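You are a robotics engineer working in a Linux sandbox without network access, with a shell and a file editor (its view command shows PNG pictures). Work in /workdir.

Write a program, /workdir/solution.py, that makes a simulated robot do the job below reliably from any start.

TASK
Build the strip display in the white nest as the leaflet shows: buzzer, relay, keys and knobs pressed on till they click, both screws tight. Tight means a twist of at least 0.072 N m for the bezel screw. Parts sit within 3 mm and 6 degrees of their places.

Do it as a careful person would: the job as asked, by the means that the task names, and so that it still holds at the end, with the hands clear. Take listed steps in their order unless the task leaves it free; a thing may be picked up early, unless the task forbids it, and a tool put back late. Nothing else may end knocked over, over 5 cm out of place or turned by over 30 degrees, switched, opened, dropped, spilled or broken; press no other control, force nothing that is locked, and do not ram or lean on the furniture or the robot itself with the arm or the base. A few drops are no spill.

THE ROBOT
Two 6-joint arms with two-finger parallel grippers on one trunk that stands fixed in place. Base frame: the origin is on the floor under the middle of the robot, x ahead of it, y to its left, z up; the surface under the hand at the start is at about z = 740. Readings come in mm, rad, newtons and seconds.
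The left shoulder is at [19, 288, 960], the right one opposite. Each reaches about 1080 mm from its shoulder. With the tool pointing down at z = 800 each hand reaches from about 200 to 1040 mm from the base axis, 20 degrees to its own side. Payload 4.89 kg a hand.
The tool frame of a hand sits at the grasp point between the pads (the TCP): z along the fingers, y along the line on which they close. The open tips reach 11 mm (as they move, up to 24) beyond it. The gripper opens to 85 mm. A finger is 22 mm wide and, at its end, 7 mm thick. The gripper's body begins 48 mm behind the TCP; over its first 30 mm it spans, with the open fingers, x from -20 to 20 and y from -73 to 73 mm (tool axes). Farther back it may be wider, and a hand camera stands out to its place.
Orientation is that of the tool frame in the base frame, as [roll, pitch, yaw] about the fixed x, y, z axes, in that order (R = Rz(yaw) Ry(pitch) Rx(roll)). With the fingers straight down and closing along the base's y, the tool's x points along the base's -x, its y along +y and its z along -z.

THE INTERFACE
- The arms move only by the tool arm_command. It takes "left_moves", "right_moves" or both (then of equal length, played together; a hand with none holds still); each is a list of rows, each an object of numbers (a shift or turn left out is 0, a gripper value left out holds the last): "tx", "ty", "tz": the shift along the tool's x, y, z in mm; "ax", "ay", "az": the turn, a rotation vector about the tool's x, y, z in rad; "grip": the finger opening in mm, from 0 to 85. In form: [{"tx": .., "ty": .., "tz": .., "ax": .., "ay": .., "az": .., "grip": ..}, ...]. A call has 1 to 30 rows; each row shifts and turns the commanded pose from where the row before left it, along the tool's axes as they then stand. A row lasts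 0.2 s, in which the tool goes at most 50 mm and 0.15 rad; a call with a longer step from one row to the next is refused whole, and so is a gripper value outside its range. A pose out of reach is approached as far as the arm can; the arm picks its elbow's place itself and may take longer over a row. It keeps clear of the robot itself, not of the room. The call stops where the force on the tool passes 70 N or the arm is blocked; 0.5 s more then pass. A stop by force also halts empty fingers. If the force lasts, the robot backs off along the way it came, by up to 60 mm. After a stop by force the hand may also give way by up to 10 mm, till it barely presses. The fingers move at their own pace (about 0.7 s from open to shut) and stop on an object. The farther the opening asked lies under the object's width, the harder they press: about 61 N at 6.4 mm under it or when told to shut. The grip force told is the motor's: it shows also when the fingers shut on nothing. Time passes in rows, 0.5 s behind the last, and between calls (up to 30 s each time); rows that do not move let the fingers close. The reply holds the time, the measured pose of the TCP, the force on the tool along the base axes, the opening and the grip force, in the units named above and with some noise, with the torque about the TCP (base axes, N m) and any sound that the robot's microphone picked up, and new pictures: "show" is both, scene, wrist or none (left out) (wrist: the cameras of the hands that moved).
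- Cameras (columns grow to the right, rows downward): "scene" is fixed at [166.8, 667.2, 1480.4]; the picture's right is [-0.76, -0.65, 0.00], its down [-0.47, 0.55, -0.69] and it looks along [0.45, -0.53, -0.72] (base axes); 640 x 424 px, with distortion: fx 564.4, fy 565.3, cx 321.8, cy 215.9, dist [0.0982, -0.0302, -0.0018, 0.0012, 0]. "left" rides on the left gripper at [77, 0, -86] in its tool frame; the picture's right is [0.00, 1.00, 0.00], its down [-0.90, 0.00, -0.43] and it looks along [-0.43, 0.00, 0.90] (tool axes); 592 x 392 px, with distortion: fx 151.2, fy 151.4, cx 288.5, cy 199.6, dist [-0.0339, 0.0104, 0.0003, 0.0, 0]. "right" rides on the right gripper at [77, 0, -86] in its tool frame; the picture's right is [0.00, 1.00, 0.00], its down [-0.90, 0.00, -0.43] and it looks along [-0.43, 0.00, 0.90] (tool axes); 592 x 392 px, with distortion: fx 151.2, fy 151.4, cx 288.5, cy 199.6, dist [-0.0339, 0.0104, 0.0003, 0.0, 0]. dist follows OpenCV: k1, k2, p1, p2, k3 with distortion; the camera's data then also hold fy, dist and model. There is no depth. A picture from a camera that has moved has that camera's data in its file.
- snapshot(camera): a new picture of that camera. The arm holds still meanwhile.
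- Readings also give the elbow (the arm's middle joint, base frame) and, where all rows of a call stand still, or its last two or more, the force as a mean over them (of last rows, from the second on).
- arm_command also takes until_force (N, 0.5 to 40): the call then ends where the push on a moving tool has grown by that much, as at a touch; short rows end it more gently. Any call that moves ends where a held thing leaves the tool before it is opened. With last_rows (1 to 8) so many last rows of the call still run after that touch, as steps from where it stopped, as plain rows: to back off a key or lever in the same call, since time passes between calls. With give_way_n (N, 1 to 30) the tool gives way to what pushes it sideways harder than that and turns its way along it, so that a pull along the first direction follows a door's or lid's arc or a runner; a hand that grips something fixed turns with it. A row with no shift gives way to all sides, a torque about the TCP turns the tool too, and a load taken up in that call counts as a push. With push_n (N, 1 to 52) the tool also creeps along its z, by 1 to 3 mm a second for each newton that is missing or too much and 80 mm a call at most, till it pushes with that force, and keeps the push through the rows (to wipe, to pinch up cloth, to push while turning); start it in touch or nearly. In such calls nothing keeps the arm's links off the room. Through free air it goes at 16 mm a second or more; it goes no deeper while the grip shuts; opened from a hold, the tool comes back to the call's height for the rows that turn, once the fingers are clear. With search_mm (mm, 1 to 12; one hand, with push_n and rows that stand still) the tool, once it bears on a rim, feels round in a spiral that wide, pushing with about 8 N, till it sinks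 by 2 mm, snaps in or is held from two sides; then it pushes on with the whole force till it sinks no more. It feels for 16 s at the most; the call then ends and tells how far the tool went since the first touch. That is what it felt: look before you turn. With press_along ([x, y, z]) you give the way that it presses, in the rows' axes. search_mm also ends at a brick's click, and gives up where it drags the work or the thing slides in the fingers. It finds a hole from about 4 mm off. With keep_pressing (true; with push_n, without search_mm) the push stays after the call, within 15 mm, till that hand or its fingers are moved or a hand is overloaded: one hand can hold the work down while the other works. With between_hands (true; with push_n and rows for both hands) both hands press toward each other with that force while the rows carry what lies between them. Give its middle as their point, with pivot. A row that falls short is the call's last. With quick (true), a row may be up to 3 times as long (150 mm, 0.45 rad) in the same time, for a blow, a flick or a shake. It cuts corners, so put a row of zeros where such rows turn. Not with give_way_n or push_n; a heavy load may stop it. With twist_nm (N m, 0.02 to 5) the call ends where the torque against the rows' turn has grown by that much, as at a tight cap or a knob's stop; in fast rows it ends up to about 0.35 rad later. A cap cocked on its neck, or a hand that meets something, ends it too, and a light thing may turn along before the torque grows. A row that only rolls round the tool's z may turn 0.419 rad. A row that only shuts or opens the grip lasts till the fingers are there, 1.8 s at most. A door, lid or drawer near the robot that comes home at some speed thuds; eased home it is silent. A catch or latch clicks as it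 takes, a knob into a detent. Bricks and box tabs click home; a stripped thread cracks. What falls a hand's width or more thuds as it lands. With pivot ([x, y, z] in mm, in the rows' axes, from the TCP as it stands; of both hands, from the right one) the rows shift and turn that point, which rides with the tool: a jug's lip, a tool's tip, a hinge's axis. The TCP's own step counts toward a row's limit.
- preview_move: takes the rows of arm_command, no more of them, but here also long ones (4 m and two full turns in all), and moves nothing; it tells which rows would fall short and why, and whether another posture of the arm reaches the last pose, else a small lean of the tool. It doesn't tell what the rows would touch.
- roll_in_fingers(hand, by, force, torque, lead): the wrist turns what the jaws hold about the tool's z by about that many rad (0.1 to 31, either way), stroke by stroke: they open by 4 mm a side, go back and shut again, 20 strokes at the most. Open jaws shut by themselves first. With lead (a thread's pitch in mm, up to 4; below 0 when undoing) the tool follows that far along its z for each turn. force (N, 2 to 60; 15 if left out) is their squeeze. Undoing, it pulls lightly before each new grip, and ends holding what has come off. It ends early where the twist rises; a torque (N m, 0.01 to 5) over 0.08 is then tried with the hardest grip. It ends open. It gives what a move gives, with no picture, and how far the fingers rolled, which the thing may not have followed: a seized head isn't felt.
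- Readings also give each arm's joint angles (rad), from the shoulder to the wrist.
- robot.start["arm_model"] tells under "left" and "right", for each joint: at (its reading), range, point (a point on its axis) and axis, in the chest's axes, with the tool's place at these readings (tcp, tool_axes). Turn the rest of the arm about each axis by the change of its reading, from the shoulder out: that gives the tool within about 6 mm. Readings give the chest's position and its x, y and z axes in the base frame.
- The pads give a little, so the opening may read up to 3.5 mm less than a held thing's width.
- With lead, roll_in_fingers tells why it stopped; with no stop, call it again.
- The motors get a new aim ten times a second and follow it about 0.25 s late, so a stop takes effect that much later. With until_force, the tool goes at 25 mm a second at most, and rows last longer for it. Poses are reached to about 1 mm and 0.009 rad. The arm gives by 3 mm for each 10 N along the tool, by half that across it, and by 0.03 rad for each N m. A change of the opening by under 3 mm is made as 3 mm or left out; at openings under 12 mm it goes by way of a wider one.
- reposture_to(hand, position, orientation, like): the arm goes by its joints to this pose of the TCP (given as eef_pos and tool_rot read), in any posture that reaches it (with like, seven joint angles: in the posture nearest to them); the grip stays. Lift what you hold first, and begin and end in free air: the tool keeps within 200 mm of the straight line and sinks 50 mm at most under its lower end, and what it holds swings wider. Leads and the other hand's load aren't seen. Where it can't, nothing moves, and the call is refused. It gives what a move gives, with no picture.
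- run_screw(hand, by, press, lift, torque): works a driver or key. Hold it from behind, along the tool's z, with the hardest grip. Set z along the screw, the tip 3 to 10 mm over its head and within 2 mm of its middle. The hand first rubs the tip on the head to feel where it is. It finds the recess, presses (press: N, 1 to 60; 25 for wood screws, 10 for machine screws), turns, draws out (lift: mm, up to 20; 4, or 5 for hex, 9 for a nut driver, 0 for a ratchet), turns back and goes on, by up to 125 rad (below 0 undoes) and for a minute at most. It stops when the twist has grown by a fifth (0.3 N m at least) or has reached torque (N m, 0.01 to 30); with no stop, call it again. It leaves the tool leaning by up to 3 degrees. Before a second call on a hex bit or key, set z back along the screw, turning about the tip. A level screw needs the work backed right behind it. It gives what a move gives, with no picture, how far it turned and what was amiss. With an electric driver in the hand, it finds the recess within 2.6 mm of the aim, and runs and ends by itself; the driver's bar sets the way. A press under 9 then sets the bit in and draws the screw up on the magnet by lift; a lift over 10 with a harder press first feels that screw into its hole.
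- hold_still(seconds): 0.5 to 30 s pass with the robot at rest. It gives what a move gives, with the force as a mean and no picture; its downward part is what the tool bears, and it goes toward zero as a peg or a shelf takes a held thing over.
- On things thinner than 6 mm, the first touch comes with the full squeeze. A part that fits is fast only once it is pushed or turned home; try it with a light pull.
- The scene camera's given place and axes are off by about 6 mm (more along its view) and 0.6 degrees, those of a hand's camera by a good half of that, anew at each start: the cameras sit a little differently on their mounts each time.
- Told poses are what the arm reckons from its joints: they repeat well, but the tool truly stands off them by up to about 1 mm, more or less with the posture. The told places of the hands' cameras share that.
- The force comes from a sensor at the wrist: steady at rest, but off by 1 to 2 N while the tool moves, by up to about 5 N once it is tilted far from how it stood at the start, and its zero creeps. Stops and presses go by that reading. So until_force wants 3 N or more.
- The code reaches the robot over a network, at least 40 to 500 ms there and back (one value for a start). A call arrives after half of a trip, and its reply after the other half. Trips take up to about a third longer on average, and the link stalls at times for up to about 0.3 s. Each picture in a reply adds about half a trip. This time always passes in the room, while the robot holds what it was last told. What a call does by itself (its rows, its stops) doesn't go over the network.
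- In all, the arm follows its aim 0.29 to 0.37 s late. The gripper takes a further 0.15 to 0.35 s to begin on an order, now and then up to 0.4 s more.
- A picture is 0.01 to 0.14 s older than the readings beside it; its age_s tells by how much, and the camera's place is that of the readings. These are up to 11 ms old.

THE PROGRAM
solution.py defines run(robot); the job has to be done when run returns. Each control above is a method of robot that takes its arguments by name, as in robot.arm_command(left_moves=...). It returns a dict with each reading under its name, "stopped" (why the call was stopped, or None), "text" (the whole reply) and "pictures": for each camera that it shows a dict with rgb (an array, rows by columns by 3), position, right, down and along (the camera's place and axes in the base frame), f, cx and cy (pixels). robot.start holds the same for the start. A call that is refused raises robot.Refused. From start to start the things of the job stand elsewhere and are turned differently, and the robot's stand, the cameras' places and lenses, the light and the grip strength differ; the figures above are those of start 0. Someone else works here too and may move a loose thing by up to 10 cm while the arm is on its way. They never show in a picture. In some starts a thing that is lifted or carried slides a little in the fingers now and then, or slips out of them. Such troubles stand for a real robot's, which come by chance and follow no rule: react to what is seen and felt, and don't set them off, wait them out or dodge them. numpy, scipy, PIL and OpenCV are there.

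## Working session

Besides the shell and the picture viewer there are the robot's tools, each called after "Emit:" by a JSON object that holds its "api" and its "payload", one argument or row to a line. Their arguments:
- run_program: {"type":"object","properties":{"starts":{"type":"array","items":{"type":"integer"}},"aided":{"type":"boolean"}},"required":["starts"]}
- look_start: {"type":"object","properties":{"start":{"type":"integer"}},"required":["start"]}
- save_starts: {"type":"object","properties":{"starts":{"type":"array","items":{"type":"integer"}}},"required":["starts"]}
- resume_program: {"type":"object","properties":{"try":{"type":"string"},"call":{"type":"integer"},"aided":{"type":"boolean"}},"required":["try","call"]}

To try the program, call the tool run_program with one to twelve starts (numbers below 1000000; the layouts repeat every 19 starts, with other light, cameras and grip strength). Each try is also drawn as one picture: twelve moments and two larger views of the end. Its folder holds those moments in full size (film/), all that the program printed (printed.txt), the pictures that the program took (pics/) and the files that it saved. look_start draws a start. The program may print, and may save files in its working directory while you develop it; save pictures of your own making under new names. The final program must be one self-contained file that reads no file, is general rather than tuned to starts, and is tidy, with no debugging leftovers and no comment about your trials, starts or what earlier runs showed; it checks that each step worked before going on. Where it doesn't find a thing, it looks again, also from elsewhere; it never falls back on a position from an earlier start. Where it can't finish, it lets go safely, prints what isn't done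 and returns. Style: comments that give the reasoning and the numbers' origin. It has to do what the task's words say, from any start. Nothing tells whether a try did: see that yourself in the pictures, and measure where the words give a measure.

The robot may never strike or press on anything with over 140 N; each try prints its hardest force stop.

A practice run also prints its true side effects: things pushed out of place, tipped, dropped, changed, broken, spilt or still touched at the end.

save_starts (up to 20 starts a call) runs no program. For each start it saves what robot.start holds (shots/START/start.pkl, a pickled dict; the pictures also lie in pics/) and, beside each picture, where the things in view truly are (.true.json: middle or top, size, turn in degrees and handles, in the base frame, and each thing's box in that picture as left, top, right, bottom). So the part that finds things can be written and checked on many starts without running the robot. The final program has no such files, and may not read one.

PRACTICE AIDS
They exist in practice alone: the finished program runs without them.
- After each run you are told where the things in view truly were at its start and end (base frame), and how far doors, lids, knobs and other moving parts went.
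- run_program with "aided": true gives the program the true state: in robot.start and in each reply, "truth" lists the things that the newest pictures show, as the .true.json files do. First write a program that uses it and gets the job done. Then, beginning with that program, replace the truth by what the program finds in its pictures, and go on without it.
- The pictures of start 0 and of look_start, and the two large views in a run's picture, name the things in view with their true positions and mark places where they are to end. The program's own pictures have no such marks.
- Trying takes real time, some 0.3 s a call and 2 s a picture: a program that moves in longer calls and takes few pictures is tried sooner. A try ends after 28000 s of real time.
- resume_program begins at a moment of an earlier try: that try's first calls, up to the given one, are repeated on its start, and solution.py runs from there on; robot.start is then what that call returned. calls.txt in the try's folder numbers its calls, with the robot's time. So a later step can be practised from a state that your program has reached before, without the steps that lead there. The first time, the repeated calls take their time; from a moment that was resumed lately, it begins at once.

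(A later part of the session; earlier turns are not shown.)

```bash
cd /workdir && cat dev/s3*.py
```

```text
# ----------------------------------------------------------------------------------------------
# Finding things in pictures
# ----------------------------------------------------------------------------------------------

# The large things, in the order in which they are sought: the height, length and width of the face that
# shows from above, and its tint (the screen's glass mirrors the lamps, so it has none).
LARGE = {
    "nest": (12, 299, 95, WHITE), "block": (70, 190, 70, None), "leaflet": (0, 30, 418, WHITE),
    "bezel": (25, 248, 58, BLACK), "board": (2, 208, 43, GREEN), "housing": (10, 242, 50, GREY),
    "holder": (13, 90, 40, WHITE), "screen": (8, 114, 43, None),
}

# Coloured spots that tell one end of a thing from the other.
MARKS = {
    "nest": [((-128.5, 0, 12), ORANGE)], "housing": [((-127.5, 0, 8), ORANGE)],
    "board": [((50, 12, 5), RED), ((50, -12, 5), BLUE)],
    "block": [((-DRIVER_X, 0, z), RED) for z in (125, 170, 220)] + [((DRIVER_X, 0, z), YELLOW) for z in (125, 180)],
}


def bareness(tint):
    """1 on the bare table, also in a shadow, and 0 on anything else."""
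    return np.exp(-(size(tint[..., 1:]) / 0.14) ** 2 - (np.minimum(tint[..., 0] + 0.3, 0) / 0.3) ** 2)


def likeness(tint, colour):
    return np.exp(-size((tint - colour) / (0.45, 0.25, 0.2)) ** 2)


def shows_colour(tint, colour):
    """1 where the tint has that strong hue, however light or dark; 0 on grey and on other hues."""
    hue, wanted = (tint - GREY)[..., 1:], unit(np.subtract(colour, GREY)[1:])
    return np.clip(hue @ wanted / 0.35 - 0.2, 0, 1) * np.clip((unit(hue) @ wanted - 0.85) / 0.1, 0, 1) * (bareness(tint) < 0.3)


def find_table(views):
    """The table's outline, as half planes (nx, ny, d): nx x + ny y < d on the table."""
    points = grid((620, 0), (450, 700), 3, TABLE)
    tint, seen = plan_view(views, points)
    labels, count = ndimage.label(ndimage.binary_opening(seen & (bareness(tint) > 0.45), iterations=4))
    if not count:
        raise Trouble("the table isn't seen")
    bare = points[labels == np.bincount(labels[labels > 0]).argmax()][:, :2]
    corners = cv2.approxPolyDP(cv2.convexHull(bare.astype(np.float32)), 5, True)[:, 0]
    normals = unit(np.roll(corners, -1, 0) - corners) @ np.array([[0, -1], [1, 0]])
    return np.c_[normals, (normals * corners).sum(1)]


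def inward(outline, points):
    """How far inside the table's outline these points lie."""
    return (outline[:, 2] - np.asarray(points)[..., :2] @ outline[:, :2].T).min(-1)


def best_places(layers, cells, period):
    """The best few (score, row, column, yaw) for a pattern. layers: maps that are to be high, each with the
    function that says where, given points in the pattern's axes. cells: the maps' grid round the origin."""
    best, best_yaw = np.zeros(layers[0][0].shape, np.float32), np.zeros(layers[0][0].shape)
    for yaw in np.arange(0, period, 0.07):
        score, turned = 1, apply(at(yaw=-yaw), cells)[..., :2]
        for values, where in layers:
            mask = where(turned).astype(np.float32)
            score = score * cv2.filter2D(values.astype(np.float32), -1, mask / mask.sum(), borderType=cv2.BORDER_CONSTANT)
        best_yaw[score > best] = yaw
        best = np.maximum(best, score)
    peaks = np.argwhere((best == ndimage.maximum_filter(best, 15)) & (best > max(0.06, 0.6 * best.max())))
    return sorted(((best[i, j], i, j, best_yaw[i, j]) for i, j in peaks), reverse=True)[:3]


def marks_match(thing, views):
    """How well the thing's coloured spots show where they should, from 0 to 1."""
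    spots = [(apply(thing.pose, [point]), colour) for point, colour in MARKS.get(thing.kind, ())]
    found = [shows_colour(view.tint_at(p)[0], colour) for view in views for p, colour in spots if view.shows(p)[0]]
    return np.mean(found) if found else 0.0


def find_large(kind, views, known, outline, middle=(620, 0), half=(420, 680)):
    """The large thing of that kind, standing on the table in that area; None if it isn't there."""
    height, length, width, colour = LARGE[kind]
    points = grid(middle, half, 4, TABLE + height)
    tint, seen = plan_view(views, points, known)
    bare, depth = bareness(tint), inward(outline, points)
    filled = (1 - bare) * (1 if colour is None else 0.3 + 0.7 * likeness(tint, colour))

    def outside(p):     # of the leaflet, only the foot of the face counts
        return (np.abs(p - (length / 2 if kind == "leaflet" else 0, 0)) - (length / 2, width / 2)).max(-1)

    def ring(p):
        return (np.abs(outside(p) - 9) < 5) & (p[..., 0] < (length if kind == "leaflet" else np.inf))

    layers = [(np.where(depth < -10, 0, np.where(seen, filled, 0.2)), lambda p: outside(p) < -1),
              (np.where(seen & (depth > 0), bare, 0.7), ring)]
    if kind == "block":
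        # Only where a driver stands does its colour show at every height.
        levels = [plan_view(views, grid(middle, half, 4, TABLE + z))[0] for z in (125, 155, 185)]
        red, yellow = (np.mean([shows_colour(level, c) for level in levels], 0) for c in (RED, YELLOW))
        layers[1:] = [(red, lambda p: size(p + (DRIVER_X, 0)) < 20), (yellow, lambda p: size(p - (DRIVER_X, 0)) < 15)]
    cells = grid((0, 0), 4 * (math.hypot(length, width) // 8 + 6), 4, 0)
    best, best_score = None, 0.9
    for match, i, j, yaw in best_places(layers, cells, 2 * PI if kind in ("leaflet", "block") else PI):
        near = sorted(views, key=lambda view: size(view.eye[:2] - points[i, j, :2]))[:3]
        for turn in (0, PI) if kind in ("nest", "bezel", "board", "housing") else (0,):
            thing = Thing(kind, at(*points[i, j, :2], TABLE, yaw + turn))
            motion, found = align([thing], near, known, on_plane(6, 0.06), (5, 3, 2, 1.5))
            thing.pose = motion @ thing.pose
            thing.pose[2, 3] = TABLE
            score = match + found.share + 0.5 * marks_match(thing, near)
            if score > best_score and found.count > 30:
                best, best_score = thing, score
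    return best


def find_fallen(kind, views, known, middle):
    """A large part near that place, also where it rests askew on other things; None if it isn't there."""
    height, length, width, colour = (8, 92, 38, GLASS) if kind == "screen" else LARGE[kind]
    tall = [thing for thing in known if thing.kind in ("block", "driver", "leaflet")]
    cells = grid((0, 0), 4 * (math.hypot(length, width) // 8 + 6), 4, 0)

    def outside(p):
        return (np.abs(p) - (length / 2, width / 2)).max(-1)

    best, best_score = None, 0.0
    for lift in (5, 20, 35):
        points = grid(middle, 280, 4, TABLE + height + lift)
        tint, seen = plan_view(views, points, tall)
        like = np.where(seen, likeness(tint, colour) * (1 - bareness(tint)), 0.2)
        layers = [(like, lambda p: outside(p) < -1), (1 - like, lambda p: np.abs(outside(p) - 9) < 5)]
        for _, i, j, yaw in best_places(layers, cells, PI):
            for turn in (0,) if kind == "screen" else (0, PI):
                thing = Thing(kind, at(*points[i, j, :2], TABLE + lift, yaw + turn))
                for reaches in ((8, 6, 4, 3), (4, 2.5, 1.5, 1.5)):
                    motion, found = align([thing], views, tall, (6, 6, 8, 0.15, 0.08, 0.06), reaches, thing.pose)
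                    thing.pose = motion @ thing.pose
                score = found.share + 0.3 * marks_match(thing, views)
                log("   fallen", lift, thing.middle, thing.pose[2, :2], round(found.share, 2), round(score, 2), found.count) if found.share > 0.6 else 0
                if score > best_score and found.share > 0.7 and found.count > 150:
                    best, best_score = thing, score
    if best and best.corners[:, 2].max() < TABLE + best.shape.bounds[1][2] + 3.5:
        best.pose = at(*best.pose[:2, 3], TABLE, heading(best.pose[:3, 0]))       # it lies flat on the table
    return best


def find_stray(kind, pairs, nest):
    """A small part that has fallen on the nest or the work, or None. pairs: two pairs of pictures, each from one
    place, from before and after the fall. What has changed in both is the part's outline from two sides."""
    def changed(pair, points):
        before, after = pair
        return size((after.tint_at(points) - before.tint_at(points)) * (1, 1.5, 1.5))

    # Thin lines are left out: they show where the work has shifted a little.
    points = np.array([apply(nest.pose, grid((0, 0), (160, 56), 1, z)) for z in range(15, 60, 3)])
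    both = ndimage.grey_opening(np.min([changed(pair, points) for pair in pairs], 0), (1, 3, 3))
    both = ndimage.gaussian_filter(np.minimum(both, 0.5), (1, 3, 3))
    seed = points[np.unravel_index(both.argmax(), both.shape)]
    log("   stray", seed, both.max())
    if both.max() < 0.1:
        return None
    around, shape = grid(seed, 24, 1, seed[2]).reshape(-1, 3), SHAPES[kind]
    outlines = [(after.on_level(around, TABLE), after.eye, np.clip(changed((before, after), around) / 0.15 - 1, 0, 1))
                for before, after in pairs]

    def misfit(pose):
        back = inv(pose)
        return sum(((shape.hides(apply(back, ends), apply(back, eye), 0.4) - mask) ** 2).sum() for ends, eye, mask in outlines)

    def refined(pose):
        pose = shifted(pose, seed - Thing(kind, pose).middle)
        shift = optimize.minimize(lambda shift: misfit(shifted(pose, shift)), np.zeros(3), method="Nelder-Mead", options={
            "initial_simplex": np.vstack([np.zeros(3), 3 * np.eye(3)]), "xatol": 0.3, "fatol": 2}).x
        return shifted(pose, shift)

    yaws = np.arange(0, 2 * PI if kind == "screw" else PI, PI / 12)
    poses = [at(yaw=yaw) for yaw in (yaws if kind == "relay" else [0])] + [at(yaw=yaw) @ LYING[kind] for yaw in yaws]
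    return Thing(kind, min(map(refined, poses), key=misfit))


@dataclass
class Spot:
    """A patch on the table that isn't the table's colour."""
    place: np.ndarray
    yaw: float
    length: float
    width: float
    tint: np.ndarray
    cut: float          # the share of its rim that borders on something hidden

    @property
    def kind(self):
        """What small part it looks like, if any. The limits lie half way between the parts' tints and sizes."""
        light, warm, green = self.tint
        if self.length > 38 or (green > 0.15 and warm < 0.55):
            return None
        if warm < -0.25:
            return "blue key"
        if green < -0.18 and warm > 0.3:
            return "red key"
        if warm > 0.42 - 0.3 * min(light, 0):
            return "relay" if green > 0.12 * warm else "spacer"
        if self.width > max(16.5, 0.82 * self.length):
            return "knob"
        if light < -0.55 and self.width > max(6, 0.45 * self.length):
            return "buzzer"
        if light > -0.2 and warm > 0.19 and self.width > 9.5:
            return "white key"
        return "screw" if warm > 0.05 and self.length < 28 else None

    @property
    def strange(self):
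        """Too large for a small part, and no shadow."""
        return self.length > 38 and self.width > 14 and size(self.tint[1:]) > 0.15


def find_spots(view, known, outline):
    """The patches that a picture shows beside the known things, strongest colour first."""
    height = view.eye[2] - TABLE
    step = height / 170                                     # about a pixel
    points = grid(view.eye, 1.2 * height, step, TABLE + 5)  # half way up a small part
    tint, seen = plan_view([view], points)
    seen[seen] = view.shows(view.on_level(points[seen], TABLE), known, 1 + 1.5 * step)
    smooth = cv2.GaussianBlur(tint, (0, 0), 0.8)
    # A thing differs from the table in hue (1 for a grey one), or is darker than any shadow.
    strength = np.maximum(size(smooth[..., 1:]) / GREY[1], -2 * smooth[..., 0] - 0.9)
    bare = ndimage.binary_opening(seen & (strength < 0.3) & (inward(outline, points) > -10), iterations=2)
    if bare.sum() < 100:
        return []
    # The table is convex, so the hull of its bare part leaves out the floor beyond its edge.
    hull = cv2.fillConvexPoly(np.zeros(bare.shape, np.uint8), cv2.convexHull(cv2.findNonZero(bare.astype(np.uint8))), 1)
    free = seen & ndimage.binary_erosion(hull, iterations=1)
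    border = ~ndimage.binary_erosion(seen)
    peaks = free & (strength == ndimage.maximum_filter(np.where(free, strength, 0), 5)) & (strength > 0.22)
    hue, spots = unit(smooth[..., 1:]), []

    def spread_from(seed, where):
        labels, _ = ndimage.label(free & where)
        return ndimage.binary_fill_holes(labels == labels[seed])

    for seed in sorted(map(tuple, np.argwhere(peaks)), key=lambda seed: -strength[seed]):
        if not free[seed]:
            continue
        patch = spread_from(seed, strength > 0.5 * min(strength[seed], 0.9))
        if size(smooth[seed][1:]) > 0.45:
            # A coloured thing ends where its own hue does. A mere dot of colour is the black buzzer's brass.
            coloured = spread_from(seed, (hue @ hue[seed] > 0.85) & (strength > 0.5 * strength[seed]))
            if coloured.sum() * step ** 2 > 60 or np.median(smooth[patch, 0]) > -0.6:
                patch = coloured
        area, inner = patch.sum() * step ** 2, ndimage.distance_transform_edt(patch)
        free &= ~ndimage.binary_dilation(patch, iterations=4)       # colours bleed by a few pixels
        if area > 20 and inner.max() > 1.2:
            xy = points[patch][:, :2]
            spread, axes = np.linalg.eigh(np.cov(xy.T))
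            spots.append(Spot(xy.mean(0), heading(axes[:, 1]), math.sqrt(12 * spread[1]), (2 * inner.max() - 1) * step,
                              np.median(tint[inner > 0.3 * inner.max()], 0), border[inner == 1].mean()))
    return spots


def place_screw(view, spot, covers, outline):
    """A lying screw's pose near that spot, and how well it fits (0 to 1).

    Its bright steel has no steady edges, so its outline is laid on how much of the table's blue is covered."""
    points = grid(spot, 22, 0.5, TABLE + 3.8).reshape(-1, 3)
    points = points[view.shows(view.on_level(points, TABLE), covers, 1.5) & (inward(outline, points) > 2)]
    tint, xy = view.tint_at(points), points[:, :2]
    blue = np.exp(tint[:, 0]) * (1 - tint[:, 1] / GREY[1])
    covered = np.clip((0.65 - blue) / 0.4, 0, 1)        # a shadow takes a third of the blue at most
    near = covered * (size(xy - spot[:2]) < 14)
    if near.sum() < 20:
        return at(*spot[:2], TABLE) @ LYING["screw"], 0.0

    def outline_of(values):
        """The lens blurs the head's corners off: it shows as an oval of 7 x 8.4 mm."""
        along, across = apply(inv(at(*values[:2], 0, values[2])), points)[:, :2].T
        head = 3.8 * (np.hypot((along + 0.8) / 3.5, across / 4.2) - 1)
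        return np.clip(0.5 - np.minimum(head, np.maximum(abs(along + 9) - 9, abs(across) - 2)) / 1.2, 0, 1)

    def misfit(values):
        return ((outline_of(values) - covered) ** 2).sum()

    def refined(yaw):
        first = np.r_[middle + 6 * np.array([math.cos(yaw), math.sin(yaw)]), yaw]
        return optimize.minimize(misfit, first, method="Nelder-Mead", options={
            "initial_simplex": first + np.vstack([np.zeros(3), np.diag([1.5, 1.5, 0.15])]), "xatol": 0.01, "fatol": 0.1})

    middle = near @ xy / near.sum()
    longest = heading(np.linalg.eigh(np.cov(xy.T, aweights=near))[1][:, 1])
    best = min(refined(longest), refined(longest + PI), key=lambda result: result.fun).x
    model, close = outline_of(best), size(xy - best[:2] + 7 * np.array([math.cos(best[2]), math.sin(best[2])])) < 15
    overlap = np.minimum(model, covered)[close].sum() / np.maximum(model, covered)[close].sum()
    return at(*best[:2], TABLE, best[2]) @ LYING["screw"], overlap


def place_again(thing, view, covers, outline):
    """Lays a thing that rests on the table on a new picture. Gives its pose and how well it fits (0 to 1)."""
    covers = [cover for cover in covers if cover is not thing]
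    if thing.kind == "screw":
        return place_screw(view, thing.middle, covers, outline)
    motion, found = align([thing], [view], covers, on_plane(2, 0.1 if thing.radius < 20 else 0.03))
    pose = motion @ thing.pose
    pose[2, 3] = thing.pose[2, 3]
    return pose, found.share * min(1, found.count / 20)


def postures(kind, place, yaw):
    """The ways in which a small part may rest with its middle there, the likelier ones first."""
    yaws = yaw + np.arange(0, PI, PI / 6)
    upright = [at(*place[:2], TABLE, a) for a in (yaws if kind == "relay" else [0])]
    lying = [at(*place[:2], TABLE, a) @ LYING[kind] for a in ([yaw] if kind in (*SWITCHES, "screw") else yaws)]
    return lying if kind == "screw" else lying + upright if kind in SWITCHES else upright + lying
```

```bash
cd /workdir && cat dev/s4*.py dev/s5*.py
```

```text
# ----------------------------------------------------------------------------------------------
# An arm: its joints, its moves, its camera
# ----------------------------------------------------------------------------------------------

# Fingers straight down, closing along y, the camera on the side of -x.
DOWN = pitched(PI)

# The hand camera in the tool's axes as the robot's description gives it; calibration refines it.
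TOLD_MOUNT = np.array([[0, -0.9024, -0.431, 76.8], [1, 0, 0, 0], [0, -0.431, 0.9024, -86.3], [0, 0, 0, 1]])
LINK_RADIUS = 66.0      # the arm's links are 58 mm thick at most; the rest is margin


@cache
def hand_balls(gap):
    """The hand as points and balls (x, y, z, radius) in the tool's axes: fingers, body, camera, flange."""
    points = np.vstack([box_points(box[:3], box[3:], 7 if box[5] > -20 else 14) for box in hand_shape(gap).boxes])
    balls = [(0, 0, -100, 44), (0, 0, -135, 44), (0, 0, -180, 55), (82, 0, -97, 32), (45, 0, -115, 25)]
    return np.vstack([np.c_[points, np.zeros(len(points))], balls])


def row_between(a, b):
    step = inv(a) @ b
    return dict(zip(("tx", "ty", "tz", "ax", "ay", "az"), map(float, np.r_[step[:3, 3], rotvec(step)])))


def poses_between(a, b, step=45.0, turn=0.14, extra_roll=0.0):
    """Poses on the straight way from a to b. The tool leans over by the shortest way and rolls about its
    own z; extra_roll (a full turn) sends the roll round the other way."""
    z = (inv(a) @ b)[:3, 2]
    lean = unit(np.cross((0, 0, 1), z)) * math.acos(np.clip(z[2], -1, 1))
    roll = rotvec(inv(a @ frame(turn=lean)) @ b)[2] + extra_roll
    shift = b[:3, 3] - a[:3, 3]
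    n = max(1, math.ceil(max(size(shift) / step, math.hypot(size(lean), roll) / turn)))
    return [shifted(a @ frame(turn=lean * k / n) @ at(yaw=roll * k / n), shift * k / n) for k in range(1, n + 1)]


class Arm:
    """All poses here are in a frame that both arms share: the told ones less this arm's offset."""

    def __init__(self, robot, side):
        self.robot, self.side = robot, side
        self.mount, self.offset = TOLD_MOUNT.copy(), np.zeros(3)
        self.load = self.hold = None        # the thing in the fingers, and its pose in the tool's axes
        self.lost = None                    # a part that has gone astray, about where it went
        self.sign = 1 if side == "left" else -1
        self.home = at(330, 700 * self.sign, 1100) @ DOWN       # well out of the other arm's way
        self.sounds = ""                    # all that was heard since this was last emptied
        self.mishaps = 0                    # moves that ended short, in the present step
        model = robot.start["arm_model"][side]
        points, pitch, along = np.array(model["point"]), unit(model["axis"][1]), unit(model["tool_axes"][2])
        self.shoulder = points[0] + robot.start["chest position"]
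        self.upper, self.fore = size(np.cross(points[3] - points[1], pitch)), size(points[4] - points[3])
        self.wrist = (points[4] - points[5]) @ pitch, size(np.cross(points[5] - model["tcp"], along))
        self.hand_length = (model["tcp"] - points[5]) @ along
        self.aside = (points[5] - points[0]) @ pitch
        self.take(robot.start)
        self.aim = self.pose        # the commanded pose, from which the next row starts

    def posture(self, poses):
        """For an array of tool poses, with the elbow up: whether each is reached with ease, points along the
        links, and the last joint's angle."""
        along = poses[:, :3, 2]
        centre = poses[:, :3, 3] - self.hand_length * along
        x, y = (centre - self.shoulder)[:, :2].T
        swing = np.arctan2(y, x) - np.arcsin(np.clip(self.aside / np.hypot(x, y), -1, 1))
        out, pitch = np.c_[np.cos(swing), np.sin(swing), 0 * x], np.c_[-np.sin(swing), np.cos(swing), 0 * x]
        tilt = np.cross(along, pitch)
        second = centre - self.wrist[1] * unit(tilt)
        first = second + self.wrist[0] * pitch
        far, high = ((first - self.shoulder) * out).sum(1), first[:, 2] - self.shoulder[2]
        cosine = (far ** 2 + high ** 2 - self.upper ** 2 - self.fore ** 2) / (2 * self.upper * self.fore)
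        bend = np.arccos(np.clip(cosine, -1, 1))
        rise = np.arctan2(high, far) - np.arctan2(self.upper * np.sin(bend), self.fore + self.upper * np.cos(bend))
        fore = out * np.cos(rise)[:, None] + np.outer(np.sin(rise), (0, 0, 1))
        links = [centre, second, (first + second) / 2] + [first - k * self.fore * fore for k in np.linspace(0, 1, 8)]
        roll = np.arctan2((np.cross(tilt, poses[:, :3, 0]) * along).sum(1), -(tilt * poses[:, :3, 0]).sum(1))
        # Clear of the stretched and the folded elbow, the straight wrist and the last joint's stops (3.05).
        easy = (bend > 0.25) & (bend < 2.7) & (far > 100) & (size(tilt) > 0.35) & (abs(roll) < 2.95)
        # The other arm's shoulder and its home are in the way, too.
        easy &= (size((centre - self.shoulder * (1, -1, 1))[:, :2]) > 320) & (self.sign * centre[:, 1] > -420)
        return easy, np.stack(links, 1), roll

    @property
    def pose(self):
        return shifted(self.told, -self.offset)

    def take(self, reply):
        """Keeps what a reply reads for this arm."""
        self.reply, self.gap = reply, reply[self.side + "_finger_gap"]
        self.force, self.moment = (np.array(reply[self.side + name]) for name in ("_wrist_force", "_moment"))
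        self.told = frame(reply[self.side + "_eef_pos"],
                          Rotation.from_euler("xyz", reply[self.side + "_tool_rot"]).as_rotvec())
        self.squeeze = reply[self.side + "_gripper_force"]
        self.sounds += str(reply.get("heard") or "")
        picture = reply["pictures"].get(self.side)
        if picture is not None:
            # The picture tells its axes with a digit more than the tool's angles have.
            axes = np.array([picture["right"], picture["down"], picture["along"]], float).T
            self.told[:3, :3] = Rotation.from_matrix(axes @ TOLD_MOUNT[:3, :3].T).as_matrix()
            self.view = View(picture, self, self.told, self.gap)
        if self.load:
            self.load.pose = self.pose @ self.hold

    @property
    def clicked(self):
        return "snap" in self.sounds or "click" in self.sounds

    def follow(self, poses, grip=None, grip_row=0, look=False, **options):
        """Sends the tool through these poses, a row each. Gives whether a touch ended that early."""
        poses = list(poses) + ([poses[-1]] if look else [])     # a picture is up to 0.14 s old: rest a row
        while poses:
            now, poses = poses[:30], poses[30:]
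            rows = [row_between(a, b) for a, b in zip([self.aim] + now, now)]
            if grip is not None and 0 <= grip_row < len(rows):
                rows[grip_row]["grip"] = float(np.clip(grip, 0, 85))
            grip_row -= len(rows)
            show = {"show": "wrist"} if look and not poses else {}
            start = self.pose[:3, 3]
            far = size(now[-1][:3, 3] - start) > 15
            self.take(self.robot.arm_command(**{self.side + "_moves": rows}, **options, **show))
            self.aim, stop = now[-1].copy(), self.reply["stopped"]
            miss, turn = self.pose[:3, 3] - self.aim[:3, 3], rotvec(self.pose @ inv(self.aim))
            if stop or "push_n" in options or (not options and (size(miss) > 12 or size(turn) > 0.05)):
                self.resume()
                if stop and "left the tool" in stop and self.load:
                    # The arm goes on for some 80 mm before it stops.
                    self.lost, self.load, back = self.load, None, start - self.pose[:3, 3]
                    self.lost.pose = shifted(self.lost.pose, unit(back) * min(size(back), 80))
                    raise Trouble(f"the {self.lost.kind} has left the fingers")
                if not options:
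                    self.mishaps += 1
                    raise Trouble(stop or "the arm fell short of its aim")
                return bool(stop)
            if far and not options:
                # The arm stands within a step of its aim, on either side: lean the book-keeping toward it.
                self.aim[:3, 3] += (0.25 if size(miss) < 2 else 1) * miss
                self.aim[:3, :3] = (frame(turn=0.25 * turn) @ self.aim)[:3, :3]
        return False

    def resume(self):
        """After the robot has chosen its own end pose, the next row starts from there."""
        if size(rotvec(self.pose @ inv(self.aim))) > 0.012:
            self.aim = self.pose
        self.aim[:3, 3] = self.pose[:3, 3]

    def move(self, goal, step=45.0, **options):
        return self.follow(poses_between(self.aim, goal, step), **options)

    def rise(self, height, step=45.0, **options):
        return self.move(raised(self.aim, height), step, **options)

    def feel_down(self, depth, force=6.0):
        """Goes down at 6 mm a second, by that much or till it touches. Gives whether it did."""
        before = self.force[2]
        # The sensor's noise sets a stop off below 5 N. A touch in the last rows comes too late to stop them.
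        return self.rise(-depth, 1.2, until_force=force) or self.force[2] - before > 3

    def rest(self, rows=1, **options):
        return self.follow([self.aim] * rows, **options)

    def push(self, force, rows=5, **options):
        """Pushes down with that force, and lets up again.

        Under a load the arm gives outward, by a fifth of what it gives upward; a push that leans toward the
        shoulder by as much comes out straight."""
        way = unit((self.shoulder - self.aim[:3, 3]) * (1, 1, 0)) * (0 if options else 0.18) - (0, 0, 1)
        self.rest(rows, push_n=force, press_along=[float(v) for v in way @ self.aim[:3, :3]], **options)
        log("   push", round(force), self.clicked, self.force, round(self.pose[2, 3], 1), (self.reply["stopped"] or "")[30:90])
        if not self.reply["stopped"]:
            self.rise(6, 1.5, until_force=5)        # a stop by force sets the aim where the tool is


# ----------------------------------------------------------------------------------------------
# The room: what stands where, and ways through it
# ----------------------------------------------------------------------------------------------

ROOMY = 30.0        # a clearance counts up to this


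class Room:
    def __init__(self, arms):
        self.arms, self.outline = arms, None
        self.large, self.small, self.built = [], [], []     # built: the nest and what is in it

    @property
    def things(self):
        return self.large + self.small + self.built + [arm.load for arm in self.arms if arm.load]

    def get(self, kind):
        return next((thing for thing in self.built + self.large if thing.kind == kind), None)

    def forget(self, thing):
        for group in (self.large, self.small, self.built):
            if thing in group:
                group.remove(thing)

    def add(self, thing):
        """Notes a thing as resting on the table."""
        (self.small if thing.radius < 20 else self.large).append(thing)
        if thing.kind == "block" and not any(other.kind == "driver" for other in self.things):
            self.large.append(Thing("driver", thing.pose @ at(-DRIVER_X, 0, DRIVER_TIP)))

    def find_large(self, kind, views, **area):
        """Notes a large thing anew from these pictures; gives it, or None where they don't show it."""
        for old in [thing for thing in self.large if thing.kind == kind or (kind, thing.kind) == ("block", "driver")]:
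            self.forget(old)
        thing = find_large(kind, views, self.things, self.outline, **area)
        if thing:
            self.add(thing)
        return thing

    def see(self, view):
        """Brings the small things that the picture shows up to date. Gives the places of strange patches."""
        solid = [thing for thing in self.things if thing not in self.small]
        spots = [spot for spot in find_spots(view, solid, self.outline)
                 if view.slant(np.r_[spot.place, TABLE]) < 1.1 and size(spot.place) < 900]
        for thing in list(self.small):
            rim = np.r_[thing.middle[:2], TABLE] + [(9, 0, 0), (-9, 0, 0), (0, 9, 0), (0, -9, 0)]
            # A screw's shank is under two pixels wide from farther than 300 mm.
            plain = (size(thing.middle - view.eye) < (300 if thing.kind == "screw" else 600) and view.slant(rim).max() < 1
                     and view.shows(rim, [other for other in self.things if other is not thing]).all())
            if plain and not any(size(spot.place - thing.middle[:2]) < 14 for spot in spots):
                self.small.remove(thing)
        fresh = []
        for spot in sorted(spots, key=lambda spot: -spot.length * spot.width):
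            if spot.kind is None or any(size(spot.place - other.middle[:2]) < other.radius + 2 for other in fresh):
                continue
            distance = size(np.r_[spot.place, TABLE] - view.eye) * (3 if spot.cut > 0.1 else 1)
            old = [other for other in self.small if size(spot.place - other.middle[:2]) < 14 and other not in fresh]
            if any(distance > 1.4 * other.seen_from for other in old):
                fresh += old        # a better picture has placed it
                continue
            poses = postures(spot.kind, spot.place, spot.yaw)
            standing = spot.kind in SWITCHES and spot.length < 18
            fresh.append(Thing(spot.kind, poses[-1 if standing else 0], distance))
            self.small = [other for other in self.small if other not in old] + fresh[-1:]
        log("   see", [(s.kind, *s.place.round().tolist(), round(s.length), round(s.width)) for s in spots if s.kind or s.strange])
        return [spot.place for spot in spots if spot.strange]

    def clearance(self, arm, poses, gap, skip=(), travel=False):
        """For each tool pose, how far hand and arm stay from everything; -1 where the pose is out of reach.

        In travel the load counts too, and the finger tips have to keep off the table like all the rest."""
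        poses, balls = np.array(poses), hand_balls(round(gap))
        easy, links, _ = arm.posture(poses)
        least = np.where(easy, ROOMY, -1.0)
        poses, links = poses[easy], links[easy]
        if travel and arm.load:
            points = apply(arm.hold, box_points(*arm.load.shape.bounds, 10))
            balls = np.vstack([balls, np.c_[points, np.zeros(len(points))]])
        centres = np.concatenate([balls[:, :3] @ poses[:, :3, :3].transpose(0, 2, 1) + poses[:, None, :3, 3], links], 1)
        radii = np.r_[balls[:, 3], np.full(links.shape[1], LINK_RADIUS)]
        tips = np.r_[balls[:, 2] > -5, np.zeros(links.shape[1], bool)] & (not travel)
        room = np.where(tips, ROOMY, centres[..., 2] - radii - TABLE - (8 if travel else 0))
        # A wall rises behind the table, and the robot's own plate ends at x = 197, z = 800.
        room = np.minimum(room, self.outline[:, 2][self.outline[:, 0].argmax()] - centres[..., 0] - radii)
        room = np.minimum(room, np.maximum(centres[..., 0] - 200, centres[..., 2] - 805) - radii)
        for thing in self.large + self.small + self.built:
            if thing in skip:
                continue
            corners = thing.corners
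            rows = np.flatnonzero(box_distance(poses[:, :3, 3], corners.min(0), corners.max(0))
                                  < (900 if corners[:, 2].max() > TABLE + 60 else 330))
            i, j = np.nonzero(centres[rows, :, 2] - radii < corners[:, 2].max() + ROOMY)
            i = rows[i]
            close = box_distance(centres[i, j], corners.min(0), corners.max(0)) - radii[j] < ROOMY
            i, j = i[close], j[close]
            room[i, j] = np.minimum(room[i, j], thing.distance(centres[i, j]) - radii[j])
        least[easy] = np.minimum(room.min(1, initial=ROOMY), ROOMY)
        return least

    def route(self, arm, goal, gap, skip=()):
        """The tool poses of a way to the goal, in three legs: up, across as low as is clear, down. Or None."""
        start, gaps = arm.aim, {round(gap), round(arm.gap)}
        for floor in (45, 60, 75, 90, 110, 135, 170, 210, 250, 290, 330):
            first, last = (raised(pose, max(0, TABLE + floor - pose[2, 3])) for pose in (start, goal))
            for extra in (0, 2 * PI, -2 * PI):
                across = np.array([first] + poses_between(first, last, 15, 0.047, extra))
                if (abs(np.diff(arm.posture(across)[2])).max() > 1      # the last joint would pass its stop
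                        or any(self.clearance(arm, across, g, skip, True).min() < 12 for g in gaps)):
                    continue
                # The arm follows a third of a second late: a row of rest at a corner keeps it from cutting that.
                up = poses_between(start, first, 30) + [first] if first[2, 3] > start[2, 3] + 1 else []
                down = [last] + poses_between(last, goal, 30) if last[2, 3] > goal[2, 3] else []
                if not down or self.clearance(arm, down, gap, skip).min() > 0:
                    return up, poses_between(first, last, extra_roll=extra), down
        return None

    def free_spots(self, near, reach):
        """Places on the table with that much room round them, those nearest to a point first."""
        points = grid((600, 0), (400, 480), 20, TABLE + 1).reshape(-1, 3)
        room = inward(self.outline, points)
        for thing in self.large + self.small + self.built:
            # The hand is wider than its fingers, so tall things take more room.
            room = np.minimum(room, thing.distance(points) - (60 if thing.middle[2] > TABLE + 40 else 0))
        points, room = points[room > reach], room[room > reach]
        return points[np.argsort(size(points[:, :2] - near[:2]) - 3 * np.minimum(room, reach + 30))][:, :2]
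```

```bash
cd /workdir && cat dev/s6*.py
```

```text
# ----------------------------------------------------------------------------------------------
# Grips
# ----------------------------------------------------------------------------------------------

# A part that stands on its foot: its width between the pads, how high the finger tips stay above its foot, and
# where along its x it may be gripped. The board is gripped by its metal can.
STANDING = {
    "housing": (50.5, 5, (0, -30, 30)), "board": (16.2, 3.5, (2.9,)), "screen": (43, 2, (0, -25, 25)),
    "bezel": (58, 10, (0, -50, 50)), "driver": (42, 173, (0,)), "buzzer": (14, 2, (0, -5, 5)),
    "relay": (13, 2, (0, -4, 4)), "spacer": (12, 4, (0, -5, 5, -7, 7)), "knob": (22.6, 3, (0, -5, 5)),
    **{key: (11, 13, (0, -4, 4)) for key in SWITCHES},
}

# A lying part is set upright by a quarter turn of the hand, from this lean one way to the rest of it the other
# way, where the camera still clears the table.
TILT = math.radians(55)


@dataclass
class Grip:
    hold: np.ndarray        # the tool's pose in the part's axes
    width: float
    gap: float              # the opening before and after
    cost: float = 0.0


def pinch(width, low, lean=0.0, shift=0.0):
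    """The tool's pose over a spot, closing along y and leaning toward x, with the middle of its tips shifted along
    x and their lowest corner that high. The pads are 21.4 mm wide."""
    return at(shift, 0, low + 10.7 * abs(math.sin(lean))) @ pitched(lean) @ DOWN @ at(z=-tip_length(width) - 0.2)


def turns_of(kind):
    """The turns about its z that leave a standing part the same."""
    steps = {"housing": 1, "board": 1, "bezel": 1, "screen": 2, "relay": 2, "driver": 2}.get(kind, 24)
    return [at(yaw=2 * PI * k / steps) for k in range(steps)]


def footprint(kind, rest):
    """The lowest and the highest corner of the box round a part in that pose."""
    corners = apply(rest, box_points(*SHAPES[kind].bounds, 1000))
    return corners.min(0), corners.max(0)


def plain_grips(thing, awkward=False):
    """Grips from above on a thing as it rests, the better ones first.

    The awkward ones lean, or take a small part endwise or askew; they serve only to move it to a better place."""
    rest = np.eye(4) if thing.upright else LYING[thing.kind]
    start, end = footprint(thing.kind, rest)
    length, width, _ = end - start
    width, low, shifts = STANDING[thing.kind] if thing.upright else (width, 1.2, (0, -6, 6))
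    ways = [(at(shift), 0, width, 0, 0.7 * (shift != shifts[0])) for shift in shifts]
    if awkward:
        ways += [(at(shifts[0]), lean, width, 0, 4 * abs(lean)) for lean in (-0.4, 0.4, 0.8)]
    if awkward and thing.radius > 20:
        ways += [(at(share * length), 0, end[1] - start[1], 0, 2) for share in (-0.3, -0.2, 0.2, 0.3)]
    if awkward and thing.radius < 20 and length != width:
        endwise = at((start + end)[0] / 2, yaw=PI / 2)
        ways += [(endwise, lean, length, 0, 2 + 4 * abs(lean)) for lean in (0, -0.4, 0.4, 0.8)]
        ways += [(endwise @ at(shift), 0, length, 0, 2.5) for shift in (-7, 7)]
        # The pads' edges take its last 7 mm, and turn it straight. A screw's shank is 4 mm thick.
        ways += [(at(x - 3.5 * side, yaw=skew) @ at(7.2 * side), 0, 4 if (thing.kind, side) == ("screw", -1) else width,
                  8 * abs(skew), 3 + 2 * abs(skew))
                 for x, side in ((start[0], -1), (end[0], 1)) for skew in (0, -0.25, 0.25, -0.5, 0.5)]
    if thing.on_work:       # higher tips keep off what is round it
        ways += [(raised(place, 2.5), *rest_of_way, cost + 0.5) for place, *rest_of_way, cost in ways]
    yaws = (0,) if thing.upright and len(turns_of(thing.kind)) > 1 else (0, PI)
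    # Leaning tips reach deepest at one corner, so that corner is brought to 3 mm from the part's middle.
    grips = [Grip(inv(rest) @ place @ at(yaw=yaw) @ pinch(span, low, lean, np.sign(lean) * (3 - 10.7 * math.cos(lean))),
                  span, span + more + spare, cost + 2 * (spare < 10))
             for place, lean, span, more, cost in ways for yaw in yaws for spare in (10, 5)]
    return sorted(grips, key=lambda grip: grip.cost)


def tilted_grip(kind, standing=False):
    """The grip that turns a lying part upright, or a standing one onto its side. A screw is held by its head.

    On a short part the pads' corners stand out, so that it drops the last 2 or 3 mm."""
    start, end = footprint(kind, LYING[kind])
    width = (end - start)[1]
    hold = inv(LYING[kind]) @ pinch(width, 1, TILT, -7.1 if kind == "screw" else -1.1)
    if standing:
        corner = apply(hold, (10.7, 0, tip_length(width)))[2]
        hold = hold @ at(max(0, 1 - corner) / hold[2, 0])
    return Grip(hold, width, width + 11)


@dataclass
class Plan:
    arm: Arm
    grip: Grip
    start: np.ndarray       # the part's pose, turned so that the grip applies
    goal: np.ndarray
    cost: float


# ----------------------------------------------------------------------------------------------
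# Looking, picking up and setting down
# ----------------------------------------------------------------------------------------------

class Hands:
    """The two arms at work in the room. One works at a time, while the other waits at its home."""

    def __init__(self, robot):
        self.robot = robot
        self.arms = [Arm(robot, "left"), Arm(robot, "right")]
        self.room = Room(self.arms)

    def by_preference(self):
        return sorted(self.arms, key=lambda arm: (arm.mishaps, arm is not self.arm))

    def go(self, arm, goal, gap=None, look=False, skip=()):
        """Takes the tool to the goal by a clear way, and the fingers to that opening on the way."""
        if arm is not self.arm:
            self.go(self.arm, self.arm.home)
            self.arm = arm
        legs = self.room.route(arm, goal, arm.gap if gap is None else gap, skip)
        if legs is None:
            # Round the robot's own trunk or a tall thing, the way leads over the middle of the arm's side.
            via = at(560, 210 * arm.sign, 1045) @ DOWN
            if size((arm.aim - via)[:3, 3]) < 5:
                raise Trouble("no clear way")
            first = self.room.route(arm, via, arm.gap, skip)
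            if first is None:
                raise Trouble("no clear way")
            arm.follow(sum(first, []))
            return self.go(arm, goal, gap, look, skip)
        up, across, down = legs
        if gap is None or abs(gap - arm.gap) < 2:
            gap = None
        else:
            across += across[-1:] * (6 - len(across))       # the fingers take up to 1.4 s
        return arm.follow(up + across + down, gap, len(up), look)

    def look_at(self, point, height=140.0, arms=None, yaws=None, back=(17, 70), leans=(0, -0.45)):
        """A picture of a point, from a camera that stands at least that high over the table, and so far back."""
        for arm in arms or self.by_preference():
            gap, now = arm.gap if arm.load else 85, arm.posture(arm.aim[None])[2]
            turns = heading(-arm.aim[:3, 0]) + np.arange(0, 2 * PI, PI / 6) if yaws is None else yaws
            for lift in (0, 25, 55, 100, 160, 230):
                for far, lean in ((far, lean) for lean in leans for far in back):
                    eyes = [at(*point[:2], TABLE + height + lift, yaw) @ at(-far * (1 + lift / height)) for yaw in turns]
                    tools = np.array([eye @ pitched(lean) @ DOWN @ at(*-arm.mount[:3, 3]) for eye in eyes])
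                    room = self.room.clearance(arm, tools, gap, travel=True)
                    covers = [thing for thing in self.room.large if thing.distance(point[None])[0] > 0]
                    for k in np.argsort(abs(arm.posture(tools)[2] - now)):
                        if room[k] > 10 and in_sight(point[None], eyes[k][:3, 3], covers)[0]:
                            self.go(arm, tools[k], gap, look=True)
                            return arm.view
        raise Trouble("a place can't be looked at")

    def notice(self, view):
        """Takes in what a picture shows. A large patch that nothing explains means that a large thing has moved."""
        places = self.room.see(view)
        for thing in [thing for thing in self.room.large if thing.kind in LARGE]:
            if any(thing.distance(np.r_[place, TABLE][None])[0] < 110 for place in places):
                if place_again(thing, view, self.room.things, self.room.outline)[1] < 0.45:
                    self.search(thing.kind, thing.middle)

    def nearest(self, kind, point):
        things = [thing for thing in self.room.small + self.room.large if thing.kind == kind]
        return min(things, key=lambda thing: size(thing.middle - point), default=None)

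    def search(self, kind, last):
        """Looks over the table, from where a thing of that kind was last outward, until one shows."""
        places = grid((560, 0), (200, 460), 200, TABLE).reshape(-1, 3) + (0, 60, 0)
        places = [np.r_[last[:2], TABLE]] + sorted((place for place in places if inward(self.room.outline, place) > -20),
                                                   key=lambda place: size(place - last))
        for height in (380,) if kind in LARGE else (240, 180):
            views = []
            for place in places:
                try:
                    views.append(self.look_at(place, height, back=(50, 120)))
                except Trouble:
                    continue
                if kind in LARGE:
                    thing = self.room.find_large(kind, views, middle=place, half=240)
                else:
                    self.notice(views[-1])
                    thing = self.nearest(kind, last)
                if thing:
                    return thing
        return None

    def find_again(self, kind, last):
        """Looks for a large thing that isn't where it was: from three sides round that place, then all over."""
        if kind in STANDING:
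            views = []
            for shift in ((50, 0, 0), (-50, 70, 0), (-50, -70, 0)):
                try:
                    views.append(self.look_at(np.r_[last[:2], TABLE + 20] + shift, 250))
                except Trouble:
                    continue
            self.room.large = [thing for thing in self.room.large if thing.kind != kind]
            thing = find_fallen(kind, views, self.room.things, last)
            if thing:
                return self.room.add(thing)
        self.search(kind, last)

    def find(self, kind, near, arms=None):
        """A thing of that kind on the table, placed by a picture from close above it."""
        for _ in range(10):
            thing = self.nearest(kind, near) or self.search(kind, near)
            if thing is None:
                break
            near = thing.middle
            view = self.look_at(near, max(140, 2 * (near[2] - TABLE) + 125), arms)
            if kind in LARGE:
                pose, quality = place_again(thing, view, self.room.things, self.room.outline)
                log("  find", kind, (pose - thing.pose)[:2, 3], round(quality, 2))
                if quality < (0.8 if thing.pose[2, 3] == TABLE else 0.6):
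                    self.find_again(kind, near)
                    continue
                thing.pose = pose
                self.notice(view)
                return thing
            self.notice(view)
            thing = self.nearest(kind, near)
            if thing and size(thing.middle - near) < 45 and self.place_small(thing, view):
                return thing
        raise Stuck(f"no {kind} is found on the table")

    def place_small(self, thing, view):
        """Finds how a small part rests. What fits in no way is noted as a mere lump."""
        best, best_quality = None, 0.0
        covers = [other for other in self.room.things if other is not thing]
        poses = postures(thing.kind, thing.middle, heading(thing.pose[:3, 0 if thing.upright else 2]))
        # From afar, a part is a few pixels wide and any posture fits: then the likeliest one counts.
        enough = 0.8 if size(thing.middle - view.eye) < 220 else 0.55
        # A patch that was partly hidden is off by some mm.
        for pose in (shifted(pose, (x, y, 0)) for pose in poses for x, y in ((0, 0), (4, 0), (-4, 0), (0, 4), (0, -4))):
            pose, quality = place_again(Thing(thing.kind, pose), view, covers, self.room.outline)
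            if quality > best_quality + 0.05:
                best, best_quality = pose, quality
            if best_quality > enough:
                break
        log("  find", thing.kind, None if best is None else (best[:3, 3], best[:3, 2]), round(best_quality, 2))
        if best_quality > 0.4:
            thing.pose = best
            return True
        self.room.forget(thing)
        self.room.add(Thing("lump", at(*thing.middle[:2], TABLE), 2 * thing.seen_from))
        return False

    def costs(self, arm, grip, poses, thing):
        """What speaks against that grip on a part at each of these poses: the less room, the more."""
        tools = np.array(poses) @ grip.hold
        above = np.array([raised(tool, 45) for tool in tools])
        room = np.min([self.room.clearance(arm, tool, gap, [thing])
                       for tool, gap in ((tools, grip.gap), (tools, grip.width), (above, grip.gap))], 0)
        return np.where(room > 0.8, 10 / np.clip(room, 0.8, 10), np.inf), arm.posture(tools)[2]

    def choose(self, thing, grips, goals, then=None):
        """The best way to take a thing to one of the goals, where the grip `then` has to suit it too. Or None."""
        starts = [thing.pose @ turn for turn in (turns_of(thing.kind) if thing.upright else [np.eye(4)])]
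        best = None
        for arm in self.by_preference():
            now = arm.posture(arm.aim[None])[2]
            later = self.costs(arm, then, goals, thing)[0] - 1 if then else np.zeros(len(goals))
            for grip in grips:
                fixed = grip.cost + 1.5 * (arm is not self.arm) + 3 * arm.mishaps
                if best and fixed + 2 >= best.cost - 0.5:
                    break
                first, first_roll = self.costs(arm, grip, starts, thing)
                if np.isinf(first).all():
                    continue
                last, last_roll = self.costs(arm, grip, goals, thing)
                # Earlier goals are liked a little better, and so are short turns of the wrist.
                cost = (fixed + (first + 0.12 * abs(first_roll - now))[:, None] + last + later
                        + np.linspace(0, 0.2, len(goals)) + 0.12 * abs(first_roll[:, None] - last_roll))
                i, j = np.unravel_index(cost.argmin(), cost.shape)
                if cost[i, j] < (best.cost if best else np.inf):
                    best = Plan(arm, grip, starts[i], goals[j], cost[i, j])
        log("  plan", thing.kind, best and (best.arm.side, round(best.grip.cost, 1), round(best.cost, 1)))
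        return best

    def take(self, thing, plan):
        """Picks a thing up as planned, after a second look from just above it: it may have been moved."""
        arm, grip = plan.arm, plan.grip
        thing.pose = plan.start
        tool = thing.pose @ grip.hold
        self.go(arm, raised(tool, 60 if thing.kind == "driver" else 20), grip.gap, look=True, skip=[thing])
        pose, quality = place_again(thing, arm.view, self.room.things, self.room.outline)
        if thing.on_work:
            pose, quality = thing.pose, 1       # on the work, its edges are lost among the others
        if thing.kind == "screw":
            pose = thing.pose if size((pose - thing.pose)[:3, 3]) < 5 else pose     # the view from above is the truer
        moved = size((pose @ grip.hold - tool)[:3, 3] if thing.radius > 20 else (pose - thing.pose)[:3, 3])
        log("  take", thing.kind, (pose - thing.pose)[:2, 3], round(quality, 2))
        if moved > 3 or quality < 0.3:
            raise Trouble(f"the {thing.kind} isn't where it was")
        if thing.upright and len(turns_of(thing.kind)) > 4:
            pose[:3, :3] = thing.pose[:3, :3]       # a round part tells no turn
        thing.pose, tool = pose, pose @ grip.hold
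        arm.move(raised(tool, 18), 8)
        tilted = tool[2, 2] > -0.7
        touched = arm.move(raised(tool, 3 * tilted), 2.5, until_force=6)
        if tilted and not touched:
            # A leaning hand's height is known to a millimetre only, and that would become the part's error
            # sideways: the table itself is the measure.
            touched = arm.feel_down(6.5, 5)
            log("  table", arm.pose[2, 3] - tool[2, 3] + 1, touched, arm.force)
            if abs(arm.pose[2, 3] - tool[2, 3] + 1) < 2:
                thing.pose, touched = raised(thing.pose, arm.pose[2, 3] - tool[2, 3] + 1), False
                arm.move(thing.pose @ grip.hold)
        if touched and arm.pose[2, 3] > tool[2, 3] + 1.5:
            raise Trouble(f"the fingers met something beside the {thing.kind}")
        # 6.4 mm under the width gives the full grip; the housing's thin walls get two thirds of it.
        arm.rest(grip=grip.width - (5.5 if thing.kind == "housing" else 7))
        log("  gap", arm.gap, grip.width, arm.force)
        if not -3.5 < arm.gap - grip.width < 2.5:
            arm.rest(grip=grip.gap)
            raise Trouble(f"the fingers didn't shut on the {thing.kind}")
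        hold = inv(arm.pose) @ thing.pose
        hold[1, 3] -= apply(hold, grip.hold[:3, 3])[1]      # the pads draw the part to their middle
        self.room.forget(thing)
        arm.load, arm.hold, thing.pose = thing, hold, arm.pose @ hold
        arm.rise(80 if thing.kind == "driver" else 16, 8)

    def release(self, arm, gap):
        """Opens the fingers. Gives what they held."""
        thing, arm.load = arm.load, None
        arm.rest(grip=gap)
        return thing

    def set_down(self, arm, goal, gap):
        """Sets the load down on the table at that pose."""
        self.go(arm, raised(goal @ inv(arm.hold), 14))
        arm.feel_down(18)
        log("  down", arm.load.kind, arm.load.pose[:3, 3] - goal[:3, 3], arm.force)
        if arm.load.pose[2, 3] > goal[2, 3] + 8:        # up to that, the load has merely slid down in the fingers
            self.room.add(Thing("lump", at(*goal[:2, 3], TABLE), np.inf))
            raise Trouble("something lies in the way")
        thing = self.release(arm, gap)
        thing.pose, thing.seen_from = goal, np.inf
        self.room.add(thing)
        return thing

    def table_goals(self, thing, upright):
        """Poses at free places on the table for a thing, standing or lying."""
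        near = (thing.middle + self.room.get("nest").middle) / 2
        spots = self.room.free_spots(near, 25 + 0.3 * thing.radius)
        spots = np.vstack([spots[:4], spots[4:100:12]])
        goals = [at(*spot, TABLE, yaw) @ (np.eye(4) if upright else LYING[thing.kind])
                 for spot in spots for yaw in np.arange(0, 2 * PI, PI / 4)]
        foot = box_points(*thing.shape.bounds, 12)
        others = [other for other in self.room.things if other is not thing]
        return [goal for goal in goals if thing.radius < 20 or (
            inward(self.room.outline, apply(goal, foot)).min() > 5
            and all(other.distance(apply(goal, foot)).min() > 10 for other in others))]

    def move_aside(self, thing):
        """Takes a thing that can't be gripped as it should to a place where it can."""
        goals = self.table_goals(thing, thing.upright)
        then = plain_grips(thing)[0] if thing.upright else tilted_grip(thing.kind)
        plan = self.choose(thing, plain_grips(thing, True), goals, then) if goals else None
        if plan is None:
            raise Trouble(f"the {thing.kind} can't be gripped where it is")
        self.take(thing, plan)
        return self.set_down(plan.arm, plan.goal, plan.grip.gap)

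    def foot_dimple(self, thing):
        """How plainly a bore shows in a lying part's foot. None where that can't be looked at."""
        try:
            view = self.look_at(apply(thing.pose, (0, 0, -3)), 72, yaws=[heading(thing.pose[:3, 2])], back=(58,), leans=(-0.5, 0))
        except Trouble:
            return None
        thing.pose = place_again(thing, view, self.room.things, self.room.outline)[0]
        covers = [other for other in self.room.things if other is not thing]
        plain = view.shows(apply(thing.pose, grid((0, 0), 3, 6, 0).reshape(-1, 3)), covers, 0).all()
        log("  bore", round(dimple(view, thing.pose, BORED[thing.kind]), 2), view.eye[2] - TABLE, plain)
        return dimple(view, thing.pose, BORED[thing.kind]) if plain and size(thing.middle - view.eye) < 190 else None

    def stand_up(self, thing):
        """Sets a lying part on its foot, or first moves it to where that can be done. Gives the part."""
        if thing.kind in BORED:
            flip = inv(LYING[thing.kind]) @ at(yaw=PI) @ LYING[thing.kind]
            dimples = []
            for _ in range(2):
                thing.pose = thing.pose @ flip
                dimples.append(self.foot_dimple(thing))
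                if (dimples[-1] or 0) > 0.3:        # closed ends stay under half of that
                    break
            else:
                other, this = (0.15 if found is None else found for found in dimples)
                if None in dimples and abs(other - this) < 0.1:
                    return self.move_aside(thing)
                if other > this:
                    thing.pose = thing.pose @ flip
        plan = self.choose(thing, [tilted_grip(thing.kind)], self.table_goals(thing, True))
        if plan is None or inward(self.room.outline, thing.middle) < 20:
            return self.move_aside(thing)
        self.take(thing, plan)
        return self.set_down(plan.arm, plan.goal, plan.grip.gap)

    def upside_down(self, thing):
        """Whether the last picture shows a bore in a standing part's top."""
        if thing.kind not in BORED:
            return False
        found = dimple(self.arm.view, thing.pose @ at(z=thing.shape.bounds[1][2]), BORED[thing.kind])
        log("  top", thing.kind, round(found, 2))
        return found > 0.25

    def lay_down(self, thing):
        """Lays a standing part on its side. Gives the part."""
        plan = self.choose(thing, [tilted_grip(thing.kind, True)], self.table_goals(thing, False))
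        if plan is None:
            return self.move_aside(thing)
        self.take(thing, plan)
        return self.set_down(plan.arm, plan.goal, plan.grip.gap)

    def fetch(self, kind, goals):
        """Picks up a part of that kind so that it can go to one of the goals. Gives the plan."""
        near, arms = goals[0][:3, 3], None
        for _ in range(10):
            thing = self.find(kind, near, arms)
            near, arms = thing.middle, None
            if not thing.upright and kind != "screw":
                near = self.stand_up(thing).middle
                continue
            if self.upside_down(thing):
                near = self.lay_down(thing).middle
                continue
            plan = self.choose(thing, plain_grips(thing) if thing.upright else [tilted_grip(kind)], goals)
            if plan is None or (kind == "screw" and inward(self.room.outline, thing.middle) < 20):
                near = self.move_aside(thing).middle
            elif plan.arm is not self.arm:
                arms = [plan.arm, self.arm]       # each arm places a thing best by its own camera
            else:
                self.take(thing, plan)
                return plan
        raise Trouble(f"the {kind} didn't come to lie as it should")
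```

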